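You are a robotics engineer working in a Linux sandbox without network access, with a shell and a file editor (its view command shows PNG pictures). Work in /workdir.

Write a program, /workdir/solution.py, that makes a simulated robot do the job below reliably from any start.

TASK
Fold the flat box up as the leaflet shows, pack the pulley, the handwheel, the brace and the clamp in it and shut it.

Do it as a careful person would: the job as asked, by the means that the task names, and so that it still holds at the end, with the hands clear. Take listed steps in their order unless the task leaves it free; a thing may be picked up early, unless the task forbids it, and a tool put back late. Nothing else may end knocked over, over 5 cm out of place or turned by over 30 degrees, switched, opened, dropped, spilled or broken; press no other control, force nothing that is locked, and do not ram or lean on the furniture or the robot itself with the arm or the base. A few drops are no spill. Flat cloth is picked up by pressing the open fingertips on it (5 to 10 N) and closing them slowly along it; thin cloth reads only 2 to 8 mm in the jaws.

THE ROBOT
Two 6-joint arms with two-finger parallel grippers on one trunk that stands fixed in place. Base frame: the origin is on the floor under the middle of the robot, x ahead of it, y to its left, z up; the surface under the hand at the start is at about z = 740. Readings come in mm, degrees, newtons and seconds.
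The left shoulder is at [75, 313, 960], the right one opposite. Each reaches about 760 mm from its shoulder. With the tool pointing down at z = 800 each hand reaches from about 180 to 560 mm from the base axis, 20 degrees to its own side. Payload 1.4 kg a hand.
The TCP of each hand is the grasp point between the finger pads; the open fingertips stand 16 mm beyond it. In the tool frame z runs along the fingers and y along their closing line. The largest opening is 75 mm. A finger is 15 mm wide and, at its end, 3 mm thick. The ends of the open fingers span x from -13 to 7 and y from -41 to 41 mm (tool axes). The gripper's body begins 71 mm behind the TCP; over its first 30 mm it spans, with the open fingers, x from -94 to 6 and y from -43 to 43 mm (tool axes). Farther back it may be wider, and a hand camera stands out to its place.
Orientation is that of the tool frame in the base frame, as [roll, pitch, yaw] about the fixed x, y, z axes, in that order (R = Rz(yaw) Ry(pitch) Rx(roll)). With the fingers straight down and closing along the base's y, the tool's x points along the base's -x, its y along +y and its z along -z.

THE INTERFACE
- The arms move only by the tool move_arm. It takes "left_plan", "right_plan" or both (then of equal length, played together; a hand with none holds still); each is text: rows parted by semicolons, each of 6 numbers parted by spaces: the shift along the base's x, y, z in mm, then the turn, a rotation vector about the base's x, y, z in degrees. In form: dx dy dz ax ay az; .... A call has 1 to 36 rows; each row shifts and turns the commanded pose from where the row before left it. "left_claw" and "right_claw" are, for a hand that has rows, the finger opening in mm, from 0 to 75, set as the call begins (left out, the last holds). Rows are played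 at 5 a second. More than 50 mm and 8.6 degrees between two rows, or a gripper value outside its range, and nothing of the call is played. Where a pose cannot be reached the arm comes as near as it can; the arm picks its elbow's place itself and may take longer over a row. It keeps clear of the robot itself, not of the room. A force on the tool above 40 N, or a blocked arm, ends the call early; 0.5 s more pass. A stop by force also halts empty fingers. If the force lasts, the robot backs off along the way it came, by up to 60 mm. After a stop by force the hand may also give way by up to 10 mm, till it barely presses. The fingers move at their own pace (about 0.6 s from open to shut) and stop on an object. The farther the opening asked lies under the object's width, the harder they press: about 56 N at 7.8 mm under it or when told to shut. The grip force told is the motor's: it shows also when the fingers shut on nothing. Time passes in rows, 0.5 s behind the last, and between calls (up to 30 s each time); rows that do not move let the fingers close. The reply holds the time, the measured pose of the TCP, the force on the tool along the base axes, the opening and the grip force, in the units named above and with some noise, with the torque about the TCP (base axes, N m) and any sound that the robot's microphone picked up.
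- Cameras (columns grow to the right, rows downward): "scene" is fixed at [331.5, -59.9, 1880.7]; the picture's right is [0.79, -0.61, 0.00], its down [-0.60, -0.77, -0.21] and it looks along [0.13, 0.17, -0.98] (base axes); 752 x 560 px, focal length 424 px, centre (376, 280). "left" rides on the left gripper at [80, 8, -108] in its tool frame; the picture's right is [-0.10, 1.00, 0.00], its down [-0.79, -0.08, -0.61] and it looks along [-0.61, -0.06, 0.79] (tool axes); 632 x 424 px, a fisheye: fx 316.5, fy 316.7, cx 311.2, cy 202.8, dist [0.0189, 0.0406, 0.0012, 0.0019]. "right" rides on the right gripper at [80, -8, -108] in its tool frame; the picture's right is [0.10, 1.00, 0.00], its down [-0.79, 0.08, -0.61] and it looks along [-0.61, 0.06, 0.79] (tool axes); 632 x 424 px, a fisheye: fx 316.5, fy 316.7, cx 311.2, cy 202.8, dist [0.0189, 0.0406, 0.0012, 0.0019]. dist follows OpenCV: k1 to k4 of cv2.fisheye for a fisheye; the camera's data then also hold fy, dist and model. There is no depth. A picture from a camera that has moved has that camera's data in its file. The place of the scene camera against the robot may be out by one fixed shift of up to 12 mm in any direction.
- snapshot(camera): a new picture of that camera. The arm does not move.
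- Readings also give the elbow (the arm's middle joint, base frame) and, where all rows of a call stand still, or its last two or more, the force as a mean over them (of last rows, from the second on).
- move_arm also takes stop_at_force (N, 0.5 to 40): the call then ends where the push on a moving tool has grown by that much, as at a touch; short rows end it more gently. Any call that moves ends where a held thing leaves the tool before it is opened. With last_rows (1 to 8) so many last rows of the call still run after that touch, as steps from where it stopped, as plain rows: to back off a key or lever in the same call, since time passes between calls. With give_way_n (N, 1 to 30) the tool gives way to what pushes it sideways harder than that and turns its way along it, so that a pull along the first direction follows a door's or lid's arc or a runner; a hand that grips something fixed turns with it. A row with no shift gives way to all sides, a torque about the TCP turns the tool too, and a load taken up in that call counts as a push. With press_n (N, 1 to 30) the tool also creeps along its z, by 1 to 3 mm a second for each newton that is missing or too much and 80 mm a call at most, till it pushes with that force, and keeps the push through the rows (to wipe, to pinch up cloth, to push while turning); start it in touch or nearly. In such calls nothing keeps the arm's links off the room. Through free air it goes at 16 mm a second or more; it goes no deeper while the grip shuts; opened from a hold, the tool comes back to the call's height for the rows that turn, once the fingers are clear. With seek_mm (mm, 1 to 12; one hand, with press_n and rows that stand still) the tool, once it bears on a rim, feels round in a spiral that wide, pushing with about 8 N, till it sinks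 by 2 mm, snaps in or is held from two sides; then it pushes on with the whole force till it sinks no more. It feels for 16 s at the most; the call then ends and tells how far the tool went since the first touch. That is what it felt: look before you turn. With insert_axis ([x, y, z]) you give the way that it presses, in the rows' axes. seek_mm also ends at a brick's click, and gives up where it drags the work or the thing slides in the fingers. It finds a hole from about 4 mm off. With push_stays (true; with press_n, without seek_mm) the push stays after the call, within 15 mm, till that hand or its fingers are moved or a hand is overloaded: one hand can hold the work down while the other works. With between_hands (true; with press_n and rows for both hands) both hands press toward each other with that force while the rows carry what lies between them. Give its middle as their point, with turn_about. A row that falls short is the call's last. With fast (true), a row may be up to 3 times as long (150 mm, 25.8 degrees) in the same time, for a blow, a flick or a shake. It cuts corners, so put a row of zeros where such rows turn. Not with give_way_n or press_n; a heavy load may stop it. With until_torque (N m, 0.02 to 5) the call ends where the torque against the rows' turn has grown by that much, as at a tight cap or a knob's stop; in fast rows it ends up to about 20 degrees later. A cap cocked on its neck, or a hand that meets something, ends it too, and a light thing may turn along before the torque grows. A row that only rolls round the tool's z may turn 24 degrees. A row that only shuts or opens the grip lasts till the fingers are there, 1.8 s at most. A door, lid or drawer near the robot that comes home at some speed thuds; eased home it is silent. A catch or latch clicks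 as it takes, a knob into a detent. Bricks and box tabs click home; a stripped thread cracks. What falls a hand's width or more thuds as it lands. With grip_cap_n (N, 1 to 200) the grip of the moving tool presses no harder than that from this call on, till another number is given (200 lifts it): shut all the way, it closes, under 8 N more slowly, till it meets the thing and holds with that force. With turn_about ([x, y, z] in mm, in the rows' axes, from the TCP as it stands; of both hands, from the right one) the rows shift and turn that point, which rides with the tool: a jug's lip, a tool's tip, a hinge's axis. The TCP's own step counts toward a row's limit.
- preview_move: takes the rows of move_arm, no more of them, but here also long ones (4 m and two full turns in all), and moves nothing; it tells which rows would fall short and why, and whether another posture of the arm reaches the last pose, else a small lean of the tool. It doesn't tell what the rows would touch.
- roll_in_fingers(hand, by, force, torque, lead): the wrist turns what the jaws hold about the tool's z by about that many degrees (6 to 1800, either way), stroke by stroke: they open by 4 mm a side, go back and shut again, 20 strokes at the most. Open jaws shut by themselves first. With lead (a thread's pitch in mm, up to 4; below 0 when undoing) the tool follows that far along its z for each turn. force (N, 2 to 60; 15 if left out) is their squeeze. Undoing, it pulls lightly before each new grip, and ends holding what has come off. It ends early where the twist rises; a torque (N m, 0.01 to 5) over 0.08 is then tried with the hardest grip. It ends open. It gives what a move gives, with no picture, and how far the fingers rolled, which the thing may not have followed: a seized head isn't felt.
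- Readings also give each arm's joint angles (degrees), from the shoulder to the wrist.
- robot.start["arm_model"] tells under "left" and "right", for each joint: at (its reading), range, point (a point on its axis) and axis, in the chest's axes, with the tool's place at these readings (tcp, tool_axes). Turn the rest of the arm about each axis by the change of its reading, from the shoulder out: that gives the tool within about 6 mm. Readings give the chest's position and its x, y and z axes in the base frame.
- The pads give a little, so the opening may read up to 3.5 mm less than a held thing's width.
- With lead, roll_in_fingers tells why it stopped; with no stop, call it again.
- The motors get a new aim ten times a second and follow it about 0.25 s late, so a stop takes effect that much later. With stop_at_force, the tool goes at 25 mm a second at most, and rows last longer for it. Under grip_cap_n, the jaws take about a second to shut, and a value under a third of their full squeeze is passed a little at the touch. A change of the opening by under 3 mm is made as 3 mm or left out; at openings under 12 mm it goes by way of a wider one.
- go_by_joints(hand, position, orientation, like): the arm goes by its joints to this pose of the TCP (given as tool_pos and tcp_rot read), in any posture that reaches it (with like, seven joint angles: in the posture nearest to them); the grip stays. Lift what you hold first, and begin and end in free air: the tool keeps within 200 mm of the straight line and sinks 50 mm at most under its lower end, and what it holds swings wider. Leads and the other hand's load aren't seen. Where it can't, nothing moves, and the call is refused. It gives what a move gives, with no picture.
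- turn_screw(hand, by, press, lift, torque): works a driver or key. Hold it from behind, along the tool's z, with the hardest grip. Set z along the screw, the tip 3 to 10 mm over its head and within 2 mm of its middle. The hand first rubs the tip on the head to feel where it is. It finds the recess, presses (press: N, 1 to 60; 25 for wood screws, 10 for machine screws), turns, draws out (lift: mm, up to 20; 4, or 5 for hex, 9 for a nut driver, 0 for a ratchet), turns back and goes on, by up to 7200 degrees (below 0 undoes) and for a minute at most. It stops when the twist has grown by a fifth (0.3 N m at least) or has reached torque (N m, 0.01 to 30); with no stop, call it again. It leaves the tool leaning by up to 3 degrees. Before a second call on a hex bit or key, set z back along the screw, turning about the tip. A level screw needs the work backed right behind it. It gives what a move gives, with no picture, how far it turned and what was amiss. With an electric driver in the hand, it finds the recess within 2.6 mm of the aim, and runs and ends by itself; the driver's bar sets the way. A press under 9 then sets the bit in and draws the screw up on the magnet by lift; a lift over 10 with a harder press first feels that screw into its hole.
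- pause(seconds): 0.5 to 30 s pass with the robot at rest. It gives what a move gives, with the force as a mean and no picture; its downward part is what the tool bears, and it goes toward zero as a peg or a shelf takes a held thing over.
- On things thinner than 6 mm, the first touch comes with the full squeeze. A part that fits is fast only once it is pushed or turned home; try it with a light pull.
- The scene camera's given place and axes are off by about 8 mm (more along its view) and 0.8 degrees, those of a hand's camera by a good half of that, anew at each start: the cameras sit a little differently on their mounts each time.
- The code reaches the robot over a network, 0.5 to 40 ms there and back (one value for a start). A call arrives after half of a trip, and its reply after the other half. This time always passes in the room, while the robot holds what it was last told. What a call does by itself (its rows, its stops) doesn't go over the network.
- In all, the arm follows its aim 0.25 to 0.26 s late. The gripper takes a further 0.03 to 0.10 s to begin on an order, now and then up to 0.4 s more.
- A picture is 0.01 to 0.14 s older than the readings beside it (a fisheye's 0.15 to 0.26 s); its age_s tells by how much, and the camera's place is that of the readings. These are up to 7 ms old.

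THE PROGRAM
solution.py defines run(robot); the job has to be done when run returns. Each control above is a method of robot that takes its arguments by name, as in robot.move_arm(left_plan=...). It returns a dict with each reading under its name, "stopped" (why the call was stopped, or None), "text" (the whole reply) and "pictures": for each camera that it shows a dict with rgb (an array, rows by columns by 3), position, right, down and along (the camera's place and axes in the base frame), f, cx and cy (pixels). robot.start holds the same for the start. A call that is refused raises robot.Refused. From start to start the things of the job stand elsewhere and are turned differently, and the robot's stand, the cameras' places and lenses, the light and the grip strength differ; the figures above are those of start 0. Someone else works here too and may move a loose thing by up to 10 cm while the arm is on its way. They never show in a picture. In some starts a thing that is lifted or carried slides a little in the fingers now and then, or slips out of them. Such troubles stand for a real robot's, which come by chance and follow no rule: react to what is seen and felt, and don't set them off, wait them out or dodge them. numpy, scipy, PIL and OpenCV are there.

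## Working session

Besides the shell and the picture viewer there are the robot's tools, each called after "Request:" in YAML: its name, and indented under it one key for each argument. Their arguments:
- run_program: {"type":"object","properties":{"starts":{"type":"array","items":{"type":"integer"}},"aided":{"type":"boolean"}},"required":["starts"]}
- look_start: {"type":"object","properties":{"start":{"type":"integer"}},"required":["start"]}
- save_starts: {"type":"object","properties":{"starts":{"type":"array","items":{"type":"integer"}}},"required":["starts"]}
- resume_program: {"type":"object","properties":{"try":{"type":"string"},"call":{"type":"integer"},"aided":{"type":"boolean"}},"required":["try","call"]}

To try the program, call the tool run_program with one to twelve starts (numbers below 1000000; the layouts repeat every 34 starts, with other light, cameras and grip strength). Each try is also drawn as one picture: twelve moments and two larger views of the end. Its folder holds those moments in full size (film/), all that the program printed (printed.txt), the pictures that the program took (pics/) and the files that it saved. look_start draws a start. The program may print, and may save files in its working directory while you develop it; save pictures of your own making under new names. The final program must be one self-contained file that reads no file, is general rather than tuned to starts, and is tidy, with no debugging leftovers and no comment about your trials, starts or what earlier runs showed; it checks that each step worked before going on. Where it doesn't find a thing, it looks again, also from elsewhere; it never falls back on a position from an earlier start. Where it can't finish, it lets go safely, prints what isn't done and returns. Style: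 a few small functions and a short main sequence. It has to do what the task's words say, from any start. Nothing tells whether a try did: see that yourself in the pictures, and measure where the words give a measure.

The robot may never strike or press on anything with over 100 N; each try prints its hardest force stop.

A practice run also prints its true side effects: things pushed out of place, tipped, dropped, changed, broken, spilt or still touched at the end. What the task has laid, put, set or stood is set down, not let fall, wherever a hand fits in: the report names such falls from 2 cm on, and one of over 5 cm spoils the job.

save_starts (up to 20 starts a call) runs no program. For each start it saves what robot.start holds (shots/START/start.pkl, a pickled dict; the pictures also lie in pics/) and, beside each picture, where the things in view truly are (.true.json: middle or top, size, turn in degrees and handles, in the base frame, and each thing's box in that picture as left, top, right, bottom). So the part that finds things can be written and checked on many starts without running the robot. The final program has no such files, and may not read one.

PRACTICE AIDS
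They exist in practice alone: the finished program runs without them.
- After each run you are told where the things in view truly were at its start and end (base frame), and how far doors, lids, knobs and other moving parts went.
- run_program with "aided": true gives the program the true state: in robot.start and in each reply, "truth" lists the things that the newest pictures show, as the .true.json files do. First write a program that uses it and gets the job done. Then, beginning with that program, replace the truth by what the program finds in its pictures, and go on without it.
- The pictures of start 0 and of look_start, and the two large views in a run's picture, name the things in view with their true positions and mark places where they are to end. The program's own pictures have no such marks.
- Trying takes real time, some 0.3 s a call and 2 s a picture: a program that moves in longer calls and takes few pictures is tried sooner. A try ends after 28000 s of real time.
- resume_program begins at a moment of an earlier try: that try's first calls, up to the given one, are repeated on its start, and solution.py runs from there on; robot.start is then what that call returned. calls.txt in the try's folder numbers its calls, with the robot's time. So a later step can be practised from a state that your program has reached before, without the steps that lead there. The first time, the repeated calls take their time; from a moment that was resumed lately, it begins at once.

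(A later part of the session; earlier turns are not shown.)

```bash
cd /workdir; ls; ls dev src; wc -l src/* dev/lib*.py; cat src/a_math.py src/b_box.py
```

```text
dev
log.txt
pics
runs
shots
solution.py
src
start0
view
dev:
V.pkl
V2.pkl
armfit.py
armfit2.py
bundle.py
common.py
e1.py
e10.py
e11.py
e12.py
e13.py
e14.py
e15.py
e2.py
e20.py
e21.py
e22.py
e23.py
e24.py
e25.py
e26.py
e27.py
e28.py
e29.py
e3.py
e30.py
e31.py
e32.py
e33.py
e34.py
e35.py
e36.py
e37.py
e4.py
e5.py
e6.py
e7.py
e8.py
e9.py
fing.py
fit0.py
grid.py
kin.py
l.sh
last.sh
lib0.py
lib1.py
lib2.py
lib3.py
lib4.py
mk.sh
montage.py
old_crease.py
old_crease3.py
old_sweep.py
prim.py
t.py
top.py
v1.py
v2.py
v3.py

src:
a_math.py
b_box.py
c_vision.py
  100 src/a_math.py
   81 src/b_box.py
  257 src/c_vision.py
   88 dev/lib0.py
   24 dev/lib1.py
   29 dev/lib2.py
   73 dev/lib3.py
  326 dev/lib4.py
  978 total
"""Folds the flat box, packs the four parts and shuts it.

Box frame: origin at the middle of the box's floor on the table, +y toward the lid, z up.
Lengths are in mm, angles in degrees, forces in N.
"""
import cv2
import numpy as np
from scipy.ndimage import map_coordinates
from scipy.spatial.transform import Rotation

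X, Y, Z = np.eye(3)
TABLE = 740.0
SIDE = {'left': 1, 'right': -1}
DOWN = np.diag([-1.0, 1.0, -1.0])


class Failed(Exception):
    """A step did not give what it should."""


def need(ok, what):
    if not ok:
        raise Failed(what)


# ---------------------------------------------------------------- geometry and arm model

def rot(axis, deg):
    x, y, z = axis
    K = np.array([[0, -z, y], [z, 0, -x], [-y, x, 0]]) / np.sqrt(x * x + y * y + z * z)
    a = np.radians(deg)
    return np.eye(3) + np.sin(a) * K + (1 - np.cos(a)) * K @ K


def turned(v):
    a = np.linalg.norm(v)
    return rot(v, a) if a > 1e-9 else np.eye(3)


def rotvec(R):
    return np.degrees(Rotation.from_matrix(R).as_rotvec())


def wrap(deg):
    return (deg + 180) % 360 - 180


def upright(yaw):
    """The tool pointing down, its fingers closing along the direction yaw + 90."""
    return rot(Z, yaw) @ DOWN


WRIST_TO_TCP = np.array([44, 0, 166.3])
LOW = np.array([-148, -88, 16, -88, 2, -118])
HIGH = np.array([173, 118, 175, 88, 178, 118])
JOINT_STIFFNESS = np.array([333, 333, 333, 15, 15, 15.0])  # N m per radian


def fk(hand, q, err=np.zeros(8)):
    """TCP pose at joint angles q; err: shift and tilt of the arm's foot, errors of its lengths."""
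    m = SIDE[hand]
    R = turned([err[3], err[4], 0]) @ rot(Z, -m * q[0])
    p = np.array([60, 300.0 * m, 919]) + err[:3] + R @ [20, 0, 41]
    R = R @ rot(Y, q[1])
    p = p + R @ [0, 0, 264 + err[5]]
    R = R @ rot(Y, q[2] - 90)
    p = p + R @ [245 + err[6], 0, 60]
    R = R @ rot(Y, q[3] - 90)
    p = p + R @ [0, 0, -74 - err[7]]
    R = R @ rot(X, m * (q[4] - 90)) @ rot(Z, m * q[5]) @ DOWN
    return p + R @ WRIST_TO_TCP, R


def ik(hand, p, R):
    """Joint angles for a TCP pose, and the margin to the nearest limit (below 0: out of reach)."""
    m = SIDE[hand]
    w = p - R @ WRIST_TO_TCP - [60, 300 * m, 960]
    a = np.arctan2(w[1], w[0])
    L = rot(Z, -np.degrees(a)) @ R
    lean, tilt = np.arcsin(np.clip(L[1, 2], -1, 1)), np.arctan2(L[0, 2], -L[2, 2])
    r, z = np.hypot(w[0], w[1]) - 20 - 74 * np.sin(tilt), w[2] + 74 * np.cos(tilt)
    upper, fore, span = 264.0, np.hypot(245, 60), np.hypot(r, z)
    c = (span ** 2 - upper ** 2 - fore ** 2) / (2 * upper * fore)
    elbow = np.arccos(np.clip(c, -1, 1))
    q2 = np.arctan2(r, z) - np.arctan2(fore * np.sin(elbow), upper + fore * np.cos(elbow))
    q3 = elbow + np.arctan2(60, 245)
    B = (rot(Y, -np.degrees(tilt)) @ rot(X, np.degrees(lean)) @ DOWN).T @ L
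    q = np.degrees([-m * a, q2, q3, np.pi - tilt - q2 - q3, np.pi / 2 + m * lean,
                    -m * np.arctan2(B[1, 0], B[0, 0])])
    return q, min(np.min(q - LOW), np.min(HIGH - q), upper + fore - span)


def jacobian(hand, q, point):
    """How a point of the tool moves with each joint, in m per radian."""
    def place(angles):
        p, R = fk(hand, angles)
        return p + R @ point
    here = place(q)
    return np.array([place(q + 0.01 * e) - here for e in np.eye(6)]).T / np.radians(10)


# ---------------------------------------------------------------- the box as hinged panels

def mirrored(points):
    return [(-x, y) for x, y in points[::-1]]


def whole(half):
    return half + mirrored(half)


# name: parent, a point on the hinge, the way the panel lies from it, outline (all on the flat blank)
PANELS = {
    'floor': (None, None, None, whole([(96.5, -84), (96.5, 84)])),
    'front': ('floor', (0, -84), (0, -1), whole([(97.3, -132.5), (97.3, -84)])),
    'rim': ('front', (0, -132.5), (0, -1), whole([(94, -139), (94, -132.5)])),
    'inner': ('rim', (0, -139), (0, -1), whole([(37, -186), (38, -189), (68, -189), (69, -186), (91, -186), (94, -139)])),
    'back': ('floor', (0, 84), (0, 1), whole([(96.6, 84), (96.6, 132)])),
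    'lid': ('back', (0, 132), (0, 1), whole([(93.5, 132), (93.5, 290)])),
    'flap': ('lid', (0, 290), (0, 1), whole([(87, 290), (75, 329.2)])),
}
for s, end, flip in ((1, 'near', list), (-1, 'far', mirrored)):
    PANELS.update({
        end + ' side': ('floor', (96.5 * s, 0), (s, 0), flip([(96.5, -81), (144.7, -81), (144.7, 81), (96.5, 81)])),
        end + ' front ear': (end + ' side', (120 * s, -81), (0, -1),
                             flip([(100.2, -81), (100.2, -139.8), (133.2, -139.9), (143, -120), (143, -81)])),
        end + ' back ear': (end + ' side', (120 * s, 81), (0, 1),
                            flip([(100.2, 81), (142.8, 81), (142.7, 118), (133, 136.2), (100.2, 136.2)])),
        end + ' wing': ('lid', (93.5 * s, 200), (s, 0),
                        flip([(93.5, 139), (103, 141), (113, 148), (122, 163), (132, 184), (131.6, 270), (93.5, 284)])),
    })
FOLDS = list(PANELS)[1:]


def rim_samples(outline, gap=5.0):
    """Points along an outline, and the outline's direction at each."""
    points, ways = [], []
    for a, b in zip(np.array(outline, float), np.roll(outline, -1, 0)):
        length = np.linalg.norm(b - a)
        n = max(1, int(length / gap))
        points += [a + (b - a) * (k + 0.5) / n for k in range(n)]
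        ways += [(b - a) / length] * n
    return np.c_[points, np.zeros(len(points))], np.c_[ways, np.zeros(len(ways))]


RIMS = {name: rim_samples(panel[3]) for name, panel in PANELS.items()}
OWNER = np.concatenate([[name] * len(RIMS[name][0]) for name in PANELS])


def carried_by(name):
    return [name] + [c for child, panel in PANELS.items() if panel[0] == name for c in carried_by(child)]


MOVES_WITH = {name: np.isin(OWNER, carried_by(name)) for name in FOLDS}


class Box:
    """The box's place and fold angles; called with a point of the box frame, it gives that in the base frame."""

    def __init__(self, state):
        self.centre, self.yaw = np.array([state[0], state[1], TABLE]), state[2]
        self.R = rot(Z, self.yaw)
        self.fold = dict(zip(FOLDS, state[3:]))
        self.frames, self.hinges = {'floor': (self(0, 0, 1.5), self.R)}, {}
        for name in FOLDS:
            parent, point, way, _ = PANELS[name]
            origin, R = self.frames[parent]
            point, axis = np.array([*point, 0.0]), np.array([way[1], -way[0], 0.0])
            Q = rot(axis, self.fold[name])
            self.frames[name] = origin + R @ (point - Q @ point), R @ Q
            self.hinges[name] = origin + R @ point, R @ axis

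    def __call__(self, x, y, z):
        return self.centre + self.R @ [x, y, z]

    def rims(self):
        """Points on all panels' rims, with the rim's direction and the panel's normal at each."""
        parts = [(origin + RIMS[name][0] @ R.T, RIMS[name][1] @ R.T, np.tile(R[:, 2], (len(RIMS[name][0]), 1)))
                 for name, (origin, R) in self.frames.items()]
        return [np.concatenate(part) for part in zip(*parts)]
```

```bash
cd /workdir; cat src/c_vision.py
```

```text
# ---------------------------------------------------------------- pictures

MOUNT = {hand: (np.array([79.8, 7.8 * m, -107.7]),
                Rotation.from_matrix([[-0.0974 * m, 0.9952, 0], [-0.787, -0.077 * m, -0.6121],
                                      [-0.6092, -0.0596 * m, 0.7908]]).as_matrix()) for hand, m in SIDE.items()}
FINGERTIP = np.array([3.0, 0.8, 16.0])  # the corner of a fingertip that tops it in the hand camera's picture


class Picture:
    """A picture with its lens, and what in it is card (+1), bare table (-1) or neither (0)."""

    def __init__(self, name, data, white=None):
        self.name, self.data = name, data
        self.place = np.array(data['position'], float)
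        self.axes = Rotation.from_matrix([data['right'], data['down'], data['along']]).as_matrix()
        rgb = data['rgb'].astype(np.float32)
        self.blue = cv2.GaussianBlur(rgb[..., 2], (0, 0), 0.6)
        log = np.log(cv2.GaussianBlur(rgb, (0, 0), 0.9) + 4)
        self.light = np.exp(log.mean(2))
        colour = np.dstack([log[..., 0] - log[..., 2], log[..., 1] - (log[..., 0] + log[..., 2]) / 2])
        if white is None:
            bright = (self.light > np.percentile(self.light, 70)) & (np.abs(colour[..., 0] - 0.09) < 0.22)
            white = np.median(colour[bright], 0)
        self.white, self.colour = white, colour - white
        warm, green = self.colour[..., 0], self.colour[..., 1]
        card = (warm > 0.21) & (warm < 0.75) & (np.abs(green - 0.05) < 0.09) & (self.light > 22)
        self.kind = card.astype(np.float32) - ((warm <= 0.21) & (self.light > 62))
        if name != 'scene':
            self.kind[320:] = 0
            R = self.axes.T @ MOUNT[name][1]
            self.joints = ik(name, self.place - R @ MOUNT[name][0], R)[0]

    def pixels(self, v):
        """Pixels of points given in the camera's frame."""
        d = self.data
        if 'dist' not in d:
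            return v[..., :2] / v[..., 2:] * d['f'] + [d['cx'] - 0.5, d['cy'] - 0.5]
        r = np.hypot(v[..., 0], v[..., 1]) + 1e-9
        a = np.minimum(np.arctan2(r, v[..., 2]), 1.55)
        a = a * (1 + sum(k * a ** (2 * i + 2) for i, k in enumerate(d['dist'])))
        return v[..., :2] * (a / r)[..., None] * [d['f'], d['fy']] + [d['cx'] - 0.5, d['cy'] - 0.5]

    def read(self, image, uv):
        return map_coordinates(image, [uv[..., 1], uv[..., 0]], order=1)

    def drawn(self, outlines):
        """Mask of the panels, given the pixels of their rims."""
        mask = np.zeros(self.kind.shape, np.uint8)
        for uv in outlines:
            for name in PANELS:
                cv2.fillPoly(mask, [np.round(uv[OWNER == name] * 8).astype(np.int32)], 1, shift=3)
        return mask

    def card_edges(self, uv, outward, reach):
        """How far out from each point the nearest edge from card to table lies, and where one was found."""
        steps = np.arange(-reach.max() - 5, reach.max() + 5.5).round()
        kind = self.read(self.kind, uv[:, None] + outward[:, None] * steps[:, None])
        edge = (kind[:, :-7] > 0.5) & (kind[:, 2:-5] > 0.5) & (kind[:, 5:-2] < -0.5) & (kind[:, 7:] < -0.5)
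        middle = steps[:-7] + 3.5
        cost = np.where(edge & (np.abs(middle) <= reach[:, None]), np.abs(middle), np.inf)
        found, rough = np.isfinite(cost.min(1)), middle[cost.argmin(1)]
        fine = rough[:, None] + np.arange(-4, 4.1, 0.5)
        blue = self.read(self.blue, uv[:, None] + outward[:, None] * fine[..., None])
        rise = blue[:, 2:] - blue[:, :-2]
        rows, k = np.arange(len(uv)), rise[:, 1:-1].argmax(1) + 1
        a, b, c = rise[rows, k - 1], rise[rows, k], rise[rows, k + 1]
        shift = fine[rows, k + 1] + 0.25 * np.clip((a - c) / np.minimum(a - 2 * b + c, -1e-6), -2, 2)
        return shift, found & (b > 3)

    def fingertip(self, near):
        """The top of the dark finger that ends near a pixel, or None where its background is dark too."""
        u, v = np.round(near).astype(int) - [30, 28]
        patch = cv2.resize(self.data['rgb'][v:v + 68, u:u + 60].max(2).astype(np.float32), None, fx=4, fy=4)
        patch = cv2.GaussianBlur(patch, (0, 0), 2)
        level = (np.median(patch[:60]) + np.percentile(patch[-40:], 15)) / 2
        for _ in range(2):
            count, labels, stats, _ = cv2.connectedComponentsWithStats((patch < level).astype(np.uint8))
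            if count < 2:
                return None
            finger = labels == 1 + stats[1:, 4].argmax()
            top, widths = finger.any(1).argmax(), finger.sum(1)
            if not (14 < top < 210 and widths[top + 16] < 46 and 52 < widths[top + 60] < 92):
                return None
            middle = np.nonzero(finger[top:top + 8])[1].mean()
            level = (patch[top - 12, int(middle)] + patch[top + 20, int(middle)]) / 2
        return np.array([u + (middle + 0.5) / 4 - 0.5, v + top / 4 - 0.5])


# ---------------------------------------------------------------- what is known of box, cameras and arms

PLACE, ANGLES, SCENE = np.arange(3), np.arange(3, 3 + len(FOLDS)), np.arange(17, 23)
ARM = {'left': np.arange(23, 49), 'right': np.arange(49, 75)}  # joint offsets, foot and lengths, camera mount, play
PLAY = np.array([0.12, 0.1, 0.15, 0.3, 0.3, 0.4])


class Belief:
    """One Kalman filter over the box's place and folds and the errors of cameras and arms."""

    def __init__(self):
        arm = np.r_[0.6, 0.8, 1, 2.5, 2, 2.5, 4, 3, 3, 0.25, 0.25, 1.5, 2, 1.5, 4, 4, 6, 0.4, 0.4, 0.4, PLAY]
        self.x = np.zeros(75)
        self.P = np.diag(np.r_[15, 15, 3, [0.3] * len(FOLDS), 10, 10, 12, 0.8, 0.8, 0.8, arm, arm] ** 2)
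        self.joints, self.white = {}, {}

    @property
    def box(self):
        return Box(self.x[:17])

    def loosen(self, which, spread):
        self.P[which, which] += np.square(spread)

    def expect(self, folds, spread):
        """Take it that these folds now stand at about these angles."""
        for name, angle in folds.items():
            i = ANGLES[FOLDS.index(name)]
            self.P[i], self.P[:, i] = 0, 0
            self.x[i], self.P[i, i] = angle, spread ** 2

    def true_pose(self, hand, q, x=None):
        e = (self.x if x is None else x)[ARM[hand]]
        return fk(hand, q + e[:6] + e[20:], e[6:14])

    def camera(self, pic, x=None):
        """Place and axes of the camera that took a picture."""
        x = self.x if x is None else x
        if pic.name == 'scene':
            return pic.place + x[SCENE[:3]], turned(x[SCENE[3:]]) @ pic.axes
        p, R = self.true_pose(pic.name, pic.joints, x)
        e, (place, axes) = x[ARM[pic.name][14:20]], MOUNT[pic.name]
        return p + R @ (place + e[:3]), turned(e[3:]) @ axes @ R.T

    def project(self, pic, points):
        place, axes = self.camera(pic)
        return pic.pixels((points - place) @ axes.T)

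    def picture(self, name, data):
        pic = Picture(name, data, self.white.get(name))
        self.white[name] = pic.white
        if name != 'scene':
            keep = np.exp(-np.abs(pic.joints - self.joints.get(name, pic.joints)).max() / 25) * 0.95
            play, self.joints[name] = ARM[name][20:], pic.joints
            self.x[play] *= keep
            self.P[play] *= keep
            self.P[:, play] *= keep
            self.loosen(play, PLAY * np.sqrt(1 - keep ** 2))
        return pic

    def outline(self, pic, x):
        """The box's outline in a picture: pixels, outward normals, and how each point moves with the state."""
        box, (place, axes) = Box(x[:17]), self.camera(pic, x)
        points, ways, normals = box.rims()

        def seen(p):
            return pic.pixels((p - place) @ axes.T)
        faces = seen(points + 1.5 * normals), seen(points - 1.5 * normals)
        mask = pic.drawn(faces).astype(np.float32)
        along = seen(points + 0.5 * ways) - seen(points - 0.5 * ways)
        across = along[:, ::-1] * [1, -1] / (np.linalg.norm(along, axis=1)[:, None] + 1e-9)
        index, outward = np.tile(np.arange(len(points)), 2), np.r_[across, -across]
        upper = (((faces[0] - faces[1])[index] * outward).sum(1) > 0)[:, None]
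        uv = np.where(upper, faces[0][index], faces[1][index])
        free = sum(pic.read(mask, uv + k * outward) for k in (2, 4, 7)) < 0.3
        size = (632, 318) if pic.name != 'scene' else pic.kind.shape[::-1]
        free &= (uv > 6).all(1) & (uv < np.subtract(size, 6)).all(1)
        index, outward, uv = index[free], outward[free], uv[free]
        points = points[index] + np.where(upper[free], 1.5, -1.5) * normals[index]
        slope = np.stack([((seen(points + 0.1 * e) - uv) * outward).sum(1) * 10 for e in np.eye(3)], 1)
        H = np.zeros((len(uv), len(x)))
        H[:, :2] = slope[:, :2]
        H[:, 2] = np.radians((np.cross(Z, points - box.centre) * slope).sum(1))
        for i, name in zip(ANGLES, FOLDS):
            point, axis = box.hinges[name]
            H[:, i] = np.radians((np.cross(axis, points - point) * slope).sum(1)) * MOVES_WITH[name][index]
        for i in SCENE if pic.name == 'scene' else ARM[pic.name]:
            place2, axes2 = self.camera(pic, x + 0.01 * np.eye(len(x))[i])
            H[:, i] = (((points - place2) @ axes2.T @ axes + place - points) * slope).sum(1) * 100
        return uv, outward, H

    def fit(self, pic):
        """Take in a picture's outline of the box if it agrees; gives the share of the outline that does."""
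        x, known = self.x, np.linalg.inv(self.P)
        for shrink in (1, 1, 0.6, 0.35, 0.2, 0.1, 0.05, 0, 0):
            uv, outward, H = self.outline(pic, x)
            if len(uv) < 12:
                return 0.0
            reach = np.clip(3 * shrink * np.sqrt(np.einsum('ij,jk,ik->i', H, self.P, H, optimize=True)), 3.5, 70)
            shift, found = pic.card_edges(uv, outward, reach)
            if found.sum() < 12:
                return 0.0
            A, r, scale = H[found], shift[found], np.maximum(reach[found] / 6, 0.6)
            step = np.zeros(len(x))
            for k in range(4):
                weight = 1 / (1 + ((r - A @ step) / (scale * (3 if k == 0 else 1))) ** 2) / (2.5 * scale) ** 2
                information = known + (A.T * weight) @ A
                step = np.linalg.solve(information, A.T @ (weight * r) - known @ (x - self.x))
            x = x + step
        inside, outside = (pic.read(pic.kind, uv + k * outward) for k in (-3, 4))
        good = (np.abs(r - A @ step) < 1.5).sum()
        share = good / max(((inside != 0) & (outside != 0)).sum(), good, 1)
        if share > 0.55 and good >= 12:
            self.x, self.P = x, np.linalg.inv(information)
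        return share

    def fit_fingertips(self, pic, width):
        """Take in where a hand's camera sees its own fingertips; gives how many it saw."""
        mount, count = ARM[pic.name][14:20], 0
        for finger in (1, -1):
            def seen(e):
                tip = (FINGERTIP + width / 2 * Y) * [1, finger, 1]
                return pic.pixels(turned(e[3:]) @ MOUNT[pic.name][1] @ (tip - MOUNT[pic.name][0] - e[:3]))
            e = self.x[mount]
            found = pic.fingertip(seen(e))
            if found is not None:
                H = np.zeros((2, len(self.x)))
                H[:, mount] = np.array([seen(e + 0.01 * k) - seen(e) for k in np.eye(6)]).T * 100
                S, miss = H @ self.P @ H.T + np.eye(2), found - seen(e)
                if miss @ np.linalg.solve(S, miss) < 20:
                    gain = self.P @ H.T @ np.linalg.inv(S)
                    self.x, self.P, count = self.x + gain @ miss, self.P - gain @ H @ self.P, count + 1
        return count

    def from_above(self, pic, image, height=3.0):
        """A picture's layer laid out on the table: 4 mm cells, rows along x from 0, columns along y from -800."""
        xs, ys = np.meshgrid(np.arange(0, 1000, 4.0), np.arange(-800, 600, 4.0), indexing='ij')
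        uv = self.project(pic, np.dstack([xs, ys, np.full_like(xs, TABLE + height)])).astype(np.float32)
        return cv2.remap(image, uv[..., 0], uv[..., 1], cv2.INTER_LINEAR)

    def search(self, pics, turns):
        """Set the box's place to where, among these turns, its shape covers the most card in the pictures."""
        kind = np.clip(sum(self.from_above(pic, pic.kind) for pic in pics), -1, 1)
        kind, best = np.pad(kind, 90), (-np.inf,)
        for yaw in turns:
            box = Box(np.r_[self.x[:2], yaw, self.x[ANGLES]])
            points, eye = box.rims()[0], self.camera(pics[0])[0]
            points = eye + (points - eye) * (eye[2] - TABLE - 3) / (eye[2] - points[:, 2:])
            shape = np.zeros((181, 181), np.uint8)
            for name in PANELS:
                cv2.fillPoly(shape, [np.round((points - box.centre)[OWNER == name][:, 1::-1] / 4 + 90).astype(np.int32)], 1)
            pattern = 2 * shape.astype(np.float32) - cv2.dilate(shape, np.ones((9, 9), np.uint8))
            _, score, _, (j, i) = cv2.minMaxLoc(cv2.matchTemplate(kind, pattern, cv2.TM_CCORR))
            best = max(best, (score / shape.sum(), 4 * i, 4 * j - 800, yaw))
        self.P[PLACE], self.P[:, PLACE] = 0, 0
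        self.x[PLACE] = best[1:]
        self.loosen(PLACE, [20, 20, 3])
        return best[0]

    def search_fold(self, pic, name, angles):
        """Set a fold to the angle, of these, at which the box's shape agrees best with a picture."""
        def score(angle):
            x = self.x[:17].copy()
            x[ANGLES[FOLDS.index(name)]] = angle
            points, _, normals = Box(x).rims()
            mask = pic.drawn([self.project(pic, points + k * normals) for k in (1.5, -1.5)])
            return pic.kind[mask > 0].sum() - 0.5 * abs(angle - self.box.fold[name])
        self.expect({name: max(angles, key=score)}, 6)
```

```bash
cd /workdir; cat dev/lib0.py dev/lib1.py dev/lib2.py dev/lib3.py
```

```text
import numpy as np, cv2, pickle, time
_LOG = open('log.txt', 'w') if __name__ != '__main__' else None
def say(*a): print(*a, file=_LOG, flush=True)
from scipy.spatial.transform import Rotation as Rot
np.set_printoptions(precision=1, suppress=True, linewidth=200)
HANDS = ('left', 'right')
def rot(axis, deg):
    a = np.asarray(axis, float); return Rot.from_rotvec(a / np.linalg.norm(a) * np.radians(deg)).as_matrix()
def rpy(v): return Rot.from_euler('xyz', v, degrees=True).as_matrix()
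def rvec(R): return np.degrees(Rot.from_matrix(R).as_rotvec())
X, Y, Z = np.eye(3)
DOWN = np.diag([-1., 1., -1.])
def tool(yaw=0, tilt=0, roll=0):
    return rot(Z, yaw) @ rot(Y, -tilt) @ DOWN @ rot(Z, roll)
class Dev:
    def __init__(s, robot):
        s.r = robot; s.last = robot.start; s.n = 0; s.log = []
        s.cmd = {h: s.pose(h) for h in HANDS} if 'left_tool_pos' in s.last else {}
    def pose(s, h): return np.array(s.last[h + '_tool_pos'], float), rpy(s.last[h + '_tcp_rot'])
    def note(s, rep, tag=''):
        s.last = {**s.last, **rep}; s.n += 1; s.log.append((tag, {k: v for k, v in rep.items() if k != 'pictures'}, s.n, dict(s.cmd)))
    def resume(s, run, n):
        L = pickle.load(open('/workdir/runs/%s/log.pkl' % run, 'rb')); s.n = n
        for e in L:
            if e[2] <= n: s.cmd = dict(e[3]); s.last = {**s.last, **e[1]}; s.log.append(e)
    def show(s, h, tag=''):
        p, R = s.pose(h); c, C = s.cmd[h]
        say(s.n, tag, h[0], 'e', (p - c).round().astype(int), 'F', np.round(s.last[h + '_contact_force']).astype(int), 'w', s.last[h + '_gripper_width'], 'g', s.last[h + '_grip_force'], s.last['stopped'] or '', [l for l in s.last['text'].split('\n') if 'reach' in l or 'sound' in l or 'heard' in l] or '', angles(s) if 'truth' in s.last else '')
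    def path(s, ways, step=40, turn=8, hold=0, tag='', **kw):
        """ways: hand -> list of (p,R)"""
        K = max(len(w) for w in ways.values())
        rows = {h: [] for h in ways}
        for k in range(K):
            seg = {}
            for h, w in ways.items():
                p, R = w[min(k, len(w) - 1)]; p0, R0 = s.cmd[h]
                p = p0 if p is None else np.asarray(p, float); R = R0 if R is None else R
                seg[h] = np.r_[p - p0, rvec(R @ R0.T)]; s.cmd[h] = (p, R)
            n = max(1, *[int(np.ceil(max(np.linalg.norm(d[:3]) / step, np.linalg.norm(d[3:]) / turn) - 1e-6)) for d in seg.values()])
            for h in ways: rows[h] += [seg[h] / n] * n
        for h in ways: rows[h] += [np.zeros(6)] * hold
        N = len(rows[h])
        for i in range(0, N, 36):
            a = {h + '_plan': '; '.join(' '.join('%.3f' % v for v in r) for r in rows[h][i:i + 36]) for h in ways}
            rep = s.r.move_arm(**a, **kw); s.note(rep, tag)
            if rep['stopped'] or 'out of reach' in rep['text']:
                for h in ways: s.show(h, tag + ' STOP')
                for h in ways: s.cmd[h] = s.pose(h)
                return rep
        for h in ways: s.show(h, tag)
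        return rep
    def go(s, h, p=None, R=None, claw=None, **kw):
        if claw is not None: kw[h + '_claw'] = claw
        return s.path({h: [(p, R)]}, **kw)
    def by(s, h, d, **kw): return s.go(h, s.cmd[h][0] + np.asarray(d, float), **kw)
    def snap(s, cam, tag=''):
        rep = s.r.snapshot(camera=cam); s.note(rep, 'snap ' + cam + ' ' + tag); return rep
    def save(s): pickle.dump(s.log, open('log.pkl', 'wb'))
def ik(h, p, R):
    """joint angles (6) and smallest margin to limits"""
    m = 1 if h == 'left' else -1
    W = np.asarray(p, float) - R @ [44, 0, 166.3] - [60, 300 * m, 960]
    a = np.arctan2(W[1], W[0]); L = rot(Z, -np.degrees(a)) @ R
    z = L[:, 2]; s5 = np.arcsin(np.clip(z[1], -1, 1)); t = np.arctan2(z[0], -z[2])
    r = np.hypot(W[0], W[1]) - 20 - 74 * np.sin(t); zz = W[2] + 74 * np.cos(t)
    l1, l2 = 264., np.hypot(245, 60); D = np.hypot(r, zz)
    c = (D * D - l1 * l1 - l2 * l2) / (2 * l1 * l2)
    e = np.arccos(np.clip(c, -1, 1))
    q2 = np.arctan2(r, zz) - np.arctan2(l2 * np.sin(e), l1 + l2 * np.cos(e))
    q3 = e + np.arctan2(60, 245); q4 = np.pi - t - q2 - q3
    B = (rot(Y, -np.degrees(t)) @ rot(X, np.degrees(s5)) @ DOWN).T @ L
    q6 = np.arctan2(B[1, 0], B[0, 0])
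    q = np.degrees([-m * a, q2, q3, q4, np.pi / 2 + m * s5, -m * q6])
    lo = np.array([-148, -88, 16, -88, 2, -118]); hi = np.array([173, 118, 175, 88, 178, 118])
    return q, min(np.min(q - lo), np.min(hi - q), (l1 + l2 - D) * (1 if c > 1 else 10))
def things(d): return {t['name']: t for t in d.last['truth']}
def angles(d): return {n[9:]: t['now'] for n, t in things(d).items() if 'now' in t and abs(t['now']) > 1.5}
class Box:
    def __init__(s, d):
        T = things(d); b = T['flat box']; s.c = np.array([*b['centre'][:2], 740.]); s.yaw = b['yaw']
        M = {'right side': (96.5, 0), 'left side': (-96.5, 0), 'front wall': (0, -84), 'back wall': (0, 84)}
        P = [(complex(*v), complex(*T['flat box ' + n]['pivot'][:2])) for n, v in M.items() if 'flat box ' + n in T] + [(0, complex(*s.c[:2]))]
        if len(P) > 3:
            P = np.array(P); m = P.mean(0); e = np.sum((P[:, 1] - m[1]) * np.conj(P[:, 0] - m[0])); e /= abs(e); c = m[1] - e * m[0]
            s.yaw = np.degrees(np.angle(e)); s.c = np.array([c.real, c.imag, 740.])
        s.R = rot(Z, s.yaw)
    def __call__(s, x, y, z): return s.c + s.R @ [x, y, z]
def tip(p, R, y=0): return np.asarray(p, float) - R @ [0, y, 16]
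CAL = {'left': (np.array([0, .4, 1.2, -1.9, .7, 2.3]), np.array([-1.8, -3.1, -.1, .4, -1.1, .4, -1.2, -.3])),
       'right': (np.array([.3, -.1, .2, -2.7, .4, 2.4]), np.array([-7.3, -2.7, -5.1, -.2, -.4, -.7, -3.5, -.2]))}
KJ = np.array([400, 400, 400, 18, 18, 18.]) / 1.2
def fk(h, q, e=np.zeros(8)):
    m = 1 if h == 'left' else -1
    R = Rot.from_rotvec(np.radians([e[3], e[4], 0])).as_matrix() @ rot(Z, -m * q[0]); p = np.array([60, 300. * m, 919]) + e[:3] + R @ [20, 0, 41]
    R = R @ rot(Y, q[1]); p = p + R @ [0, 0, 264 + e[5]]
    R = R @ rot(Y, q[2] - 90); p = p + R @ [245 + e[6], 0, 60]
    R = R @ rot(Y, q[3] - 90); p = p + R @ [0, 0, -74 - e[7]]
    R = R @ rot(X, m * (q[4] - 90)) @ rot(Z, m * q[5]) @ DOWN
    return p + R @ [44, 0, 166.3], R
def true_of(h, p, R): return fk(h, ik(h, p, R)[0] + CAL[h][0], CAL[h][1])
def jac(h, q, pt=(0, 0, 16)):
    f = lambda q: (lambda p, R: p + R @ pt)(*fk(h, q))
    return np.array([(f(q + 0.01 * e) - f(q)) / np.radians(0.01) / 1e3 for e in np.eye(6)]).T
def cmd_of(h, p, R, F=(0, 0, 0), pt=(0, 0, 16)):
    c, C = np.array(p, float), R
    for _ in range(3):
        t, T = true_of(h, c, C); c, C = c + p - t, R @ T.T @ C
    q = ik(h, c, C)[0]
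    return fk(h, q + np.degrees(jac(h, q, pt).T @ np.asarray(F, float) / KJ))
def at(h, pt, R, F=(0, 0, 0), y=0): return cmd_of(h, tip(pt + 0.11 * np.asarray(F) - 1.5 * Z, R, y), R, F, (0, y, 16))
def where(d, B, h):
    p, R = true_of(h, *d.pose(h)); return B.R.T @ (p + R @ [0, 0, 16] - B.c)
def show(s, h, tag=''):
    p, R = true_of(h, *s.pose(h)); B = s.B; t = B.R.T @ (p + R @ [0, 0, 16] - B.c)
    extra = [l.strip()[:150] for l in s.last['text'].split('\n') if 'reach' in l or 'sound' in l.lower() or 'heard' in l or 'click' in l]
    A = angles(s); ch = {k: v for k, v in A.items() if abs(v - s.A.get(k, 0)) > 1}; s.A.update(ch)
    say(s.n, tag, h[0], 'tip', t.round().astype(int), 'F', np.round(-B.R.T @ s.last[h + '_contact_force']).astype(int), 'w', s.last[h + '_gripper_width'], 'g', round(s.last[h + '_grip_force']), (s.last['stopped'] or '')[:80], extra or '', ch or '')
Dev.show = show; Dev.A = {}
def look(d):
    d.snap('scene'); d.B = Box(d); say('   box', d.B.c[:2], round(d.B.yaw, 1), 'tilt', things(d)['flat box']['tilt']); return d.B
LO = np.array([-148, -88, 16, -88, 2, -118]) + 3; HI = np.array([173, 118, 175, 88, 178, 118]) - 3
def transit(d, h, pose, claw=None, z=860, tag='transit'):
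    def rise(p, R): return [np.clip(ik(h, p + k * max(z - p[2], 0) * Z, R)[0], LO, HI) for k in (1 / 3, 2 / 3, 1)] if p[2] < z else [np.clip(ik(h, p, R)[0], LO, HI)]
    a, b = rise(*d.cmd[h]), rise(*pose)[::-1]
    n = int(np.abs(b[0] - a[-1]).max() / 6) + 1
    way = [fk(h, q) for q in a + [a[-1] + (b[0] - a[-1]) * k / n for k in range(1, n)] + b] + [pose]
    kw = {h + '_claw': claw, 'grip_cap_n': 200} if claw is not None else {}
    d.path({h: way}, step=48, turn=8.4, tag=tag, **kw)
def home(d, h):
    m = 1 if h == 'left' else -1
    transit(d, h, (np.array([250, 500. * m, 940]), tool(30 * m)), tag='home')
def margin(h, poses): return min(ik(h, *p)[1] for p in poses)
def mv(d, h, poses, claw=None, **k):
    if claw is not None: k[h + '_claw'] = claw
    return d.path({h: poses}, **k)
def drag(d, B, goal):
    R = tool(0); a = B(0, 40, 3); b = a + np.r_[goal - B.c[:2], 0]; e = (b - a) / np.linalg.norm(b - a)
    transit(d, 'right', at('right', a + 15 * Z, R), 75)
    mv(d, 'right', [at('right', a, R), at('right', a, R, -9 * Z)], step=6, hold=1, tag='press')
    mv(d, 'right', [at('right', p, R, -9 * Z + 5 * e) for p in (a, (a + b) / 2, b)] + [at('right', b, R, -9 * Z)], step=12, hold=1, tag='drag')
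    mv(d, 'right', [at('right', b, R), at('right', b + 40 * Z, R)], step=12, tag='lift')
def pin(d, h, P, yaw, F=18, w=60, tmin=0):
    for t in range(tmin, 50, 5):
        R = tool(yaw, t)
        if margin(h, [at(h, P, R, -F * Z), at(h, P + 60 * Z, R)]) > 12: break
    transit(d, h, at(h, P + 25 * Z, R), w)
    mv(d, h, [at(h, P, R)] + [at(h, P, R, -F * k / 3 * Z) for k in (1, 2, 3)], step=8, tag='pin')
    return lambda: mv(d, h, [at(h, P, R), at(h, P + 70 * Z, R)], step=15, tag='unpin up ')
def ear(d, h, sx, sy, r=41, z=27, top=144):
    B = Box(d); u = sx * B.R[:, 0]; v = sy * B.R[:, 1]; sg = sx * sy; best = None
    for side in (86,):
        T = rot(np.cross(u, Z), side - 90); H = B(sx * 96.5, sy * 81, 1.5); n = T @ Z
        for k in (90, -90):
            for t0, lam in [(a, b) for a in (0, 15, 30) for b in (0, 10, -10, 20, -20)]:
                def P(th, zz=z, t=None, T=T, H=H, n=n, k=k, lam=lam): return at(h, H + zz * n + r * rot(n, sg * th) @ v, rot(n, sg * (th if t is None else t)) @ T @ rot(u, lam) @ tool(B.yaw + k))
                Q = [ik(h, *P(th, zz, max(th, t0))) for th, zz in [(0, 75)] + [(t, z) for t in range(0, top + 1, 36)]]
                m = min(q[1] for q in Q); sc = min(m, 4) - t0 / 30 - abs(lam) / 20
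                if best is None or sc > best[0]: best = (sc, m, lam, t0, P)
    _, m, side, t0, P = best; say('ear', sx, sy, 'lam', side, 't0', t0, 'margin', round(m))
    out = 5 * u; sh = lambda p, o: (p[0] + o, p[1])
    transit(d, h, sh(P(0, 70, t0), out), 60)
    mv(d, h, [sh(P(0, z, t0), out), P(0, z, t0)], step=14, tag=' up ')
    mv(d, h, [P(t0, z, t0)], 0, hold=3, tag=' up ')
    mv(d, h, [P(t) for t in np.linspace(t0, top, 17)[1:]], hold=1, tag='twist'); wait(d)
    mv(d, h, [P(t) for t in np.linspace(top, 80, 8)[1:]], tag=' up ')
    mv(d, h, [P(80), P(80, 80)], 30, step=15, tag=' up ')
def flip(R, h):
    return max((R, R @ rot(Z, 180)), key=lambda R: R[0, 0] * -1 + (1 if h == 'left' else -1) * R[1, 0])
def hold_side(d, B, h, sx, y, lean):
    R = rot(B.R[:, 0], lean) @ flip(tool(B.yaw + 90), h)
    G = lambda dz=0, F=(0, 0, 0), dx=0: at(h, B(sx * (96.5 + dx), y, 19 + dz), R, B.R @ F)
    transit(d, h, G(60, dx=12), 60); mv(d, h, [G(0, dx=12), G()], step=14, tag='down'); mv(d, h, [G()], 0, hold=3, tag='grip')
    return G
def wait(d, t=10): d.note(d.r.pause(seconds=t))
def turn(d, h, hx, hy, ang, th0, top, r=33):
    B = Box(d); u = rot(Z, ang) @ B.R[:, 0]; v = np.cross(Z, u); H = B(hx, hy, 1.5); best = None
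    for k in (90, -90):
        for lam in (0, 10, -10, 20, -20, 30, -30):
            R0 = rot(u, lam) @ tool(B.yaw + ang + k)
            def P(th, r=r, phi=None, fz=0, R0=R0): return at(h, H + r * rot(v, -th) @ u, rot(v, -(th - 90 if phi is None else phi)) @ R0, -fz * Z)
            m = margin(h, [P(80, 90, -3), P(80), P(top)]); sc = min(m, 4) - abs(lam) / 20
            if best is None or sc > best[0]: best = (sc, m, lam, P)
    _, m, lam, P = best; say('turn', hx, hy, 'lam', lam, 'margin', round(m))
    transit(d, h, P((th0 + 90) / 2, 90, -3), 60); mv(d, h, [P(th0, r, -3)], step=14, tag=' up '); mv(d, h, [P(82, r, -5)], 0, hold=3, tag=' up ')
    mv(d, h, [P(t, r, None, 2) for t in np.linspace(90, top, 8)], hold=1, tag='turn'); wait(d)
    e = .64 * (top - 10)
    mv(d, h, [P(t) for t in np.linspace(top, max(e, 85), 6)], tag=' up '); mv(d, h, [P(e, r, -3), P(e, 100, -3)], 30, step=15, tag=' up ')
def roll(d, h='left'):
    B = look(d); G = hold_side(d, B, 'right', 1, 50, -30)
    def P(y, z, lean, w=0, fy=0, fz=0, x=0):
        R = rot(B.R[:, 0], lean) @ flip(tool(B.yaw), h); s = np.sign(R[:, 1] @ B.R[:, 1])
        return at(h, B(x, y, z), R, B.R @ [0, fy, fz], y=s * w / 2)
    transit(d, h, P(-205, 30, 50), 0)
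    mv(d, 'right', [G(35)], step=12, tag=' up ')
    mv(d, h, [P(-205, 6, 55), P(-160, 6, 55)], step=12, tag=' up ')
    mv(d, 'right', [G(0), G(0, (0, -3, -16))], step=12, tag=' up '); B = look(d)
    mv(d, h, [P(-130, 9, 55, 0, 3, 1)], step=10, tag='wedge')
    arc = lambda t, r=44: P(-84 - r * np.cos(t) - 5 * np.sin(t), 1.5 + r * np.sin(t) - 3 * np.cos(t), 55 - 5 * t, 0, 7 * np.sin(t), 4 * np.cos(t))
    mv(d, h, [arc(t) for t in np.radians([15, 30, 45, 60, 75, 90])], step=10, hold=1, tag='sweep'); wait(d); B = look(d)
    def top(wall, a, r, lean, w, f, fy=0):
        wall, a = np.radians([wall, a]); n = np.array([np.sin(a), np.cos(a)])
        q = np.array([-84 - 48.5 * np.cos(wall) - r * np.cos(a), 4 + 48.5 * np.sin(wall) + r * np.sin(a)]) - 3 * n
        return P(*q, lean, w, f * n[0] + fy, f * n[1])
    mv(d, h, [P(-104, 50, 50, 0, 2), top(65, 70, 42, 50, 0, 1)], step=10, tag='slide')
    mv(d, h, [top(70, 75, 42, 45, 62, 1)], 62, hold=1, tag='open')
    mv(d, h, [top(90, 95, 42, 45, 62, 4), top(90, 120, 41, 42, 62, 6), top(88, 145, 39, 38, 62, 6)], step=8, tag='top')
    mv(d, h, [top(82, 160, 38, 34, 62, 6), top(78, 177, 37, 28, 52, 6)], 52, step=8, tag='over')
    mv(d, h, [top(78, 200, 36, 18, 42, 7, 2)], 42, step=8, tag='down')
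    mv(d, h, [top(80, 225, 35, 10, 33, 7, 5)], 33, step=8, tag='down'); d.snap('right')
    if d.last['left_contact_force'][2] < 25:
        mv(d, h, [P(-66, 22, 3, 22, 2, -4)], 22, step=8, tag='close')
        mv(d, h, [P(-76, 20, 0, 10, 0, -4)], 0, step=8, hold=3, tag='pinch'); d.snap('right'); d.snap('left'); say(angles(d))
        mv(d, h, [P(-61, 20, 0, 40)], 40, hold=3, tag='open');
    mv(d, h, [P(-61, 90, 0, 40)], tag='up'); home(d, h); mv(d, 'right', [G(0), G(80)], 40, tag=' up '); home(d, 'right'); look(d); say(angles(d))
```

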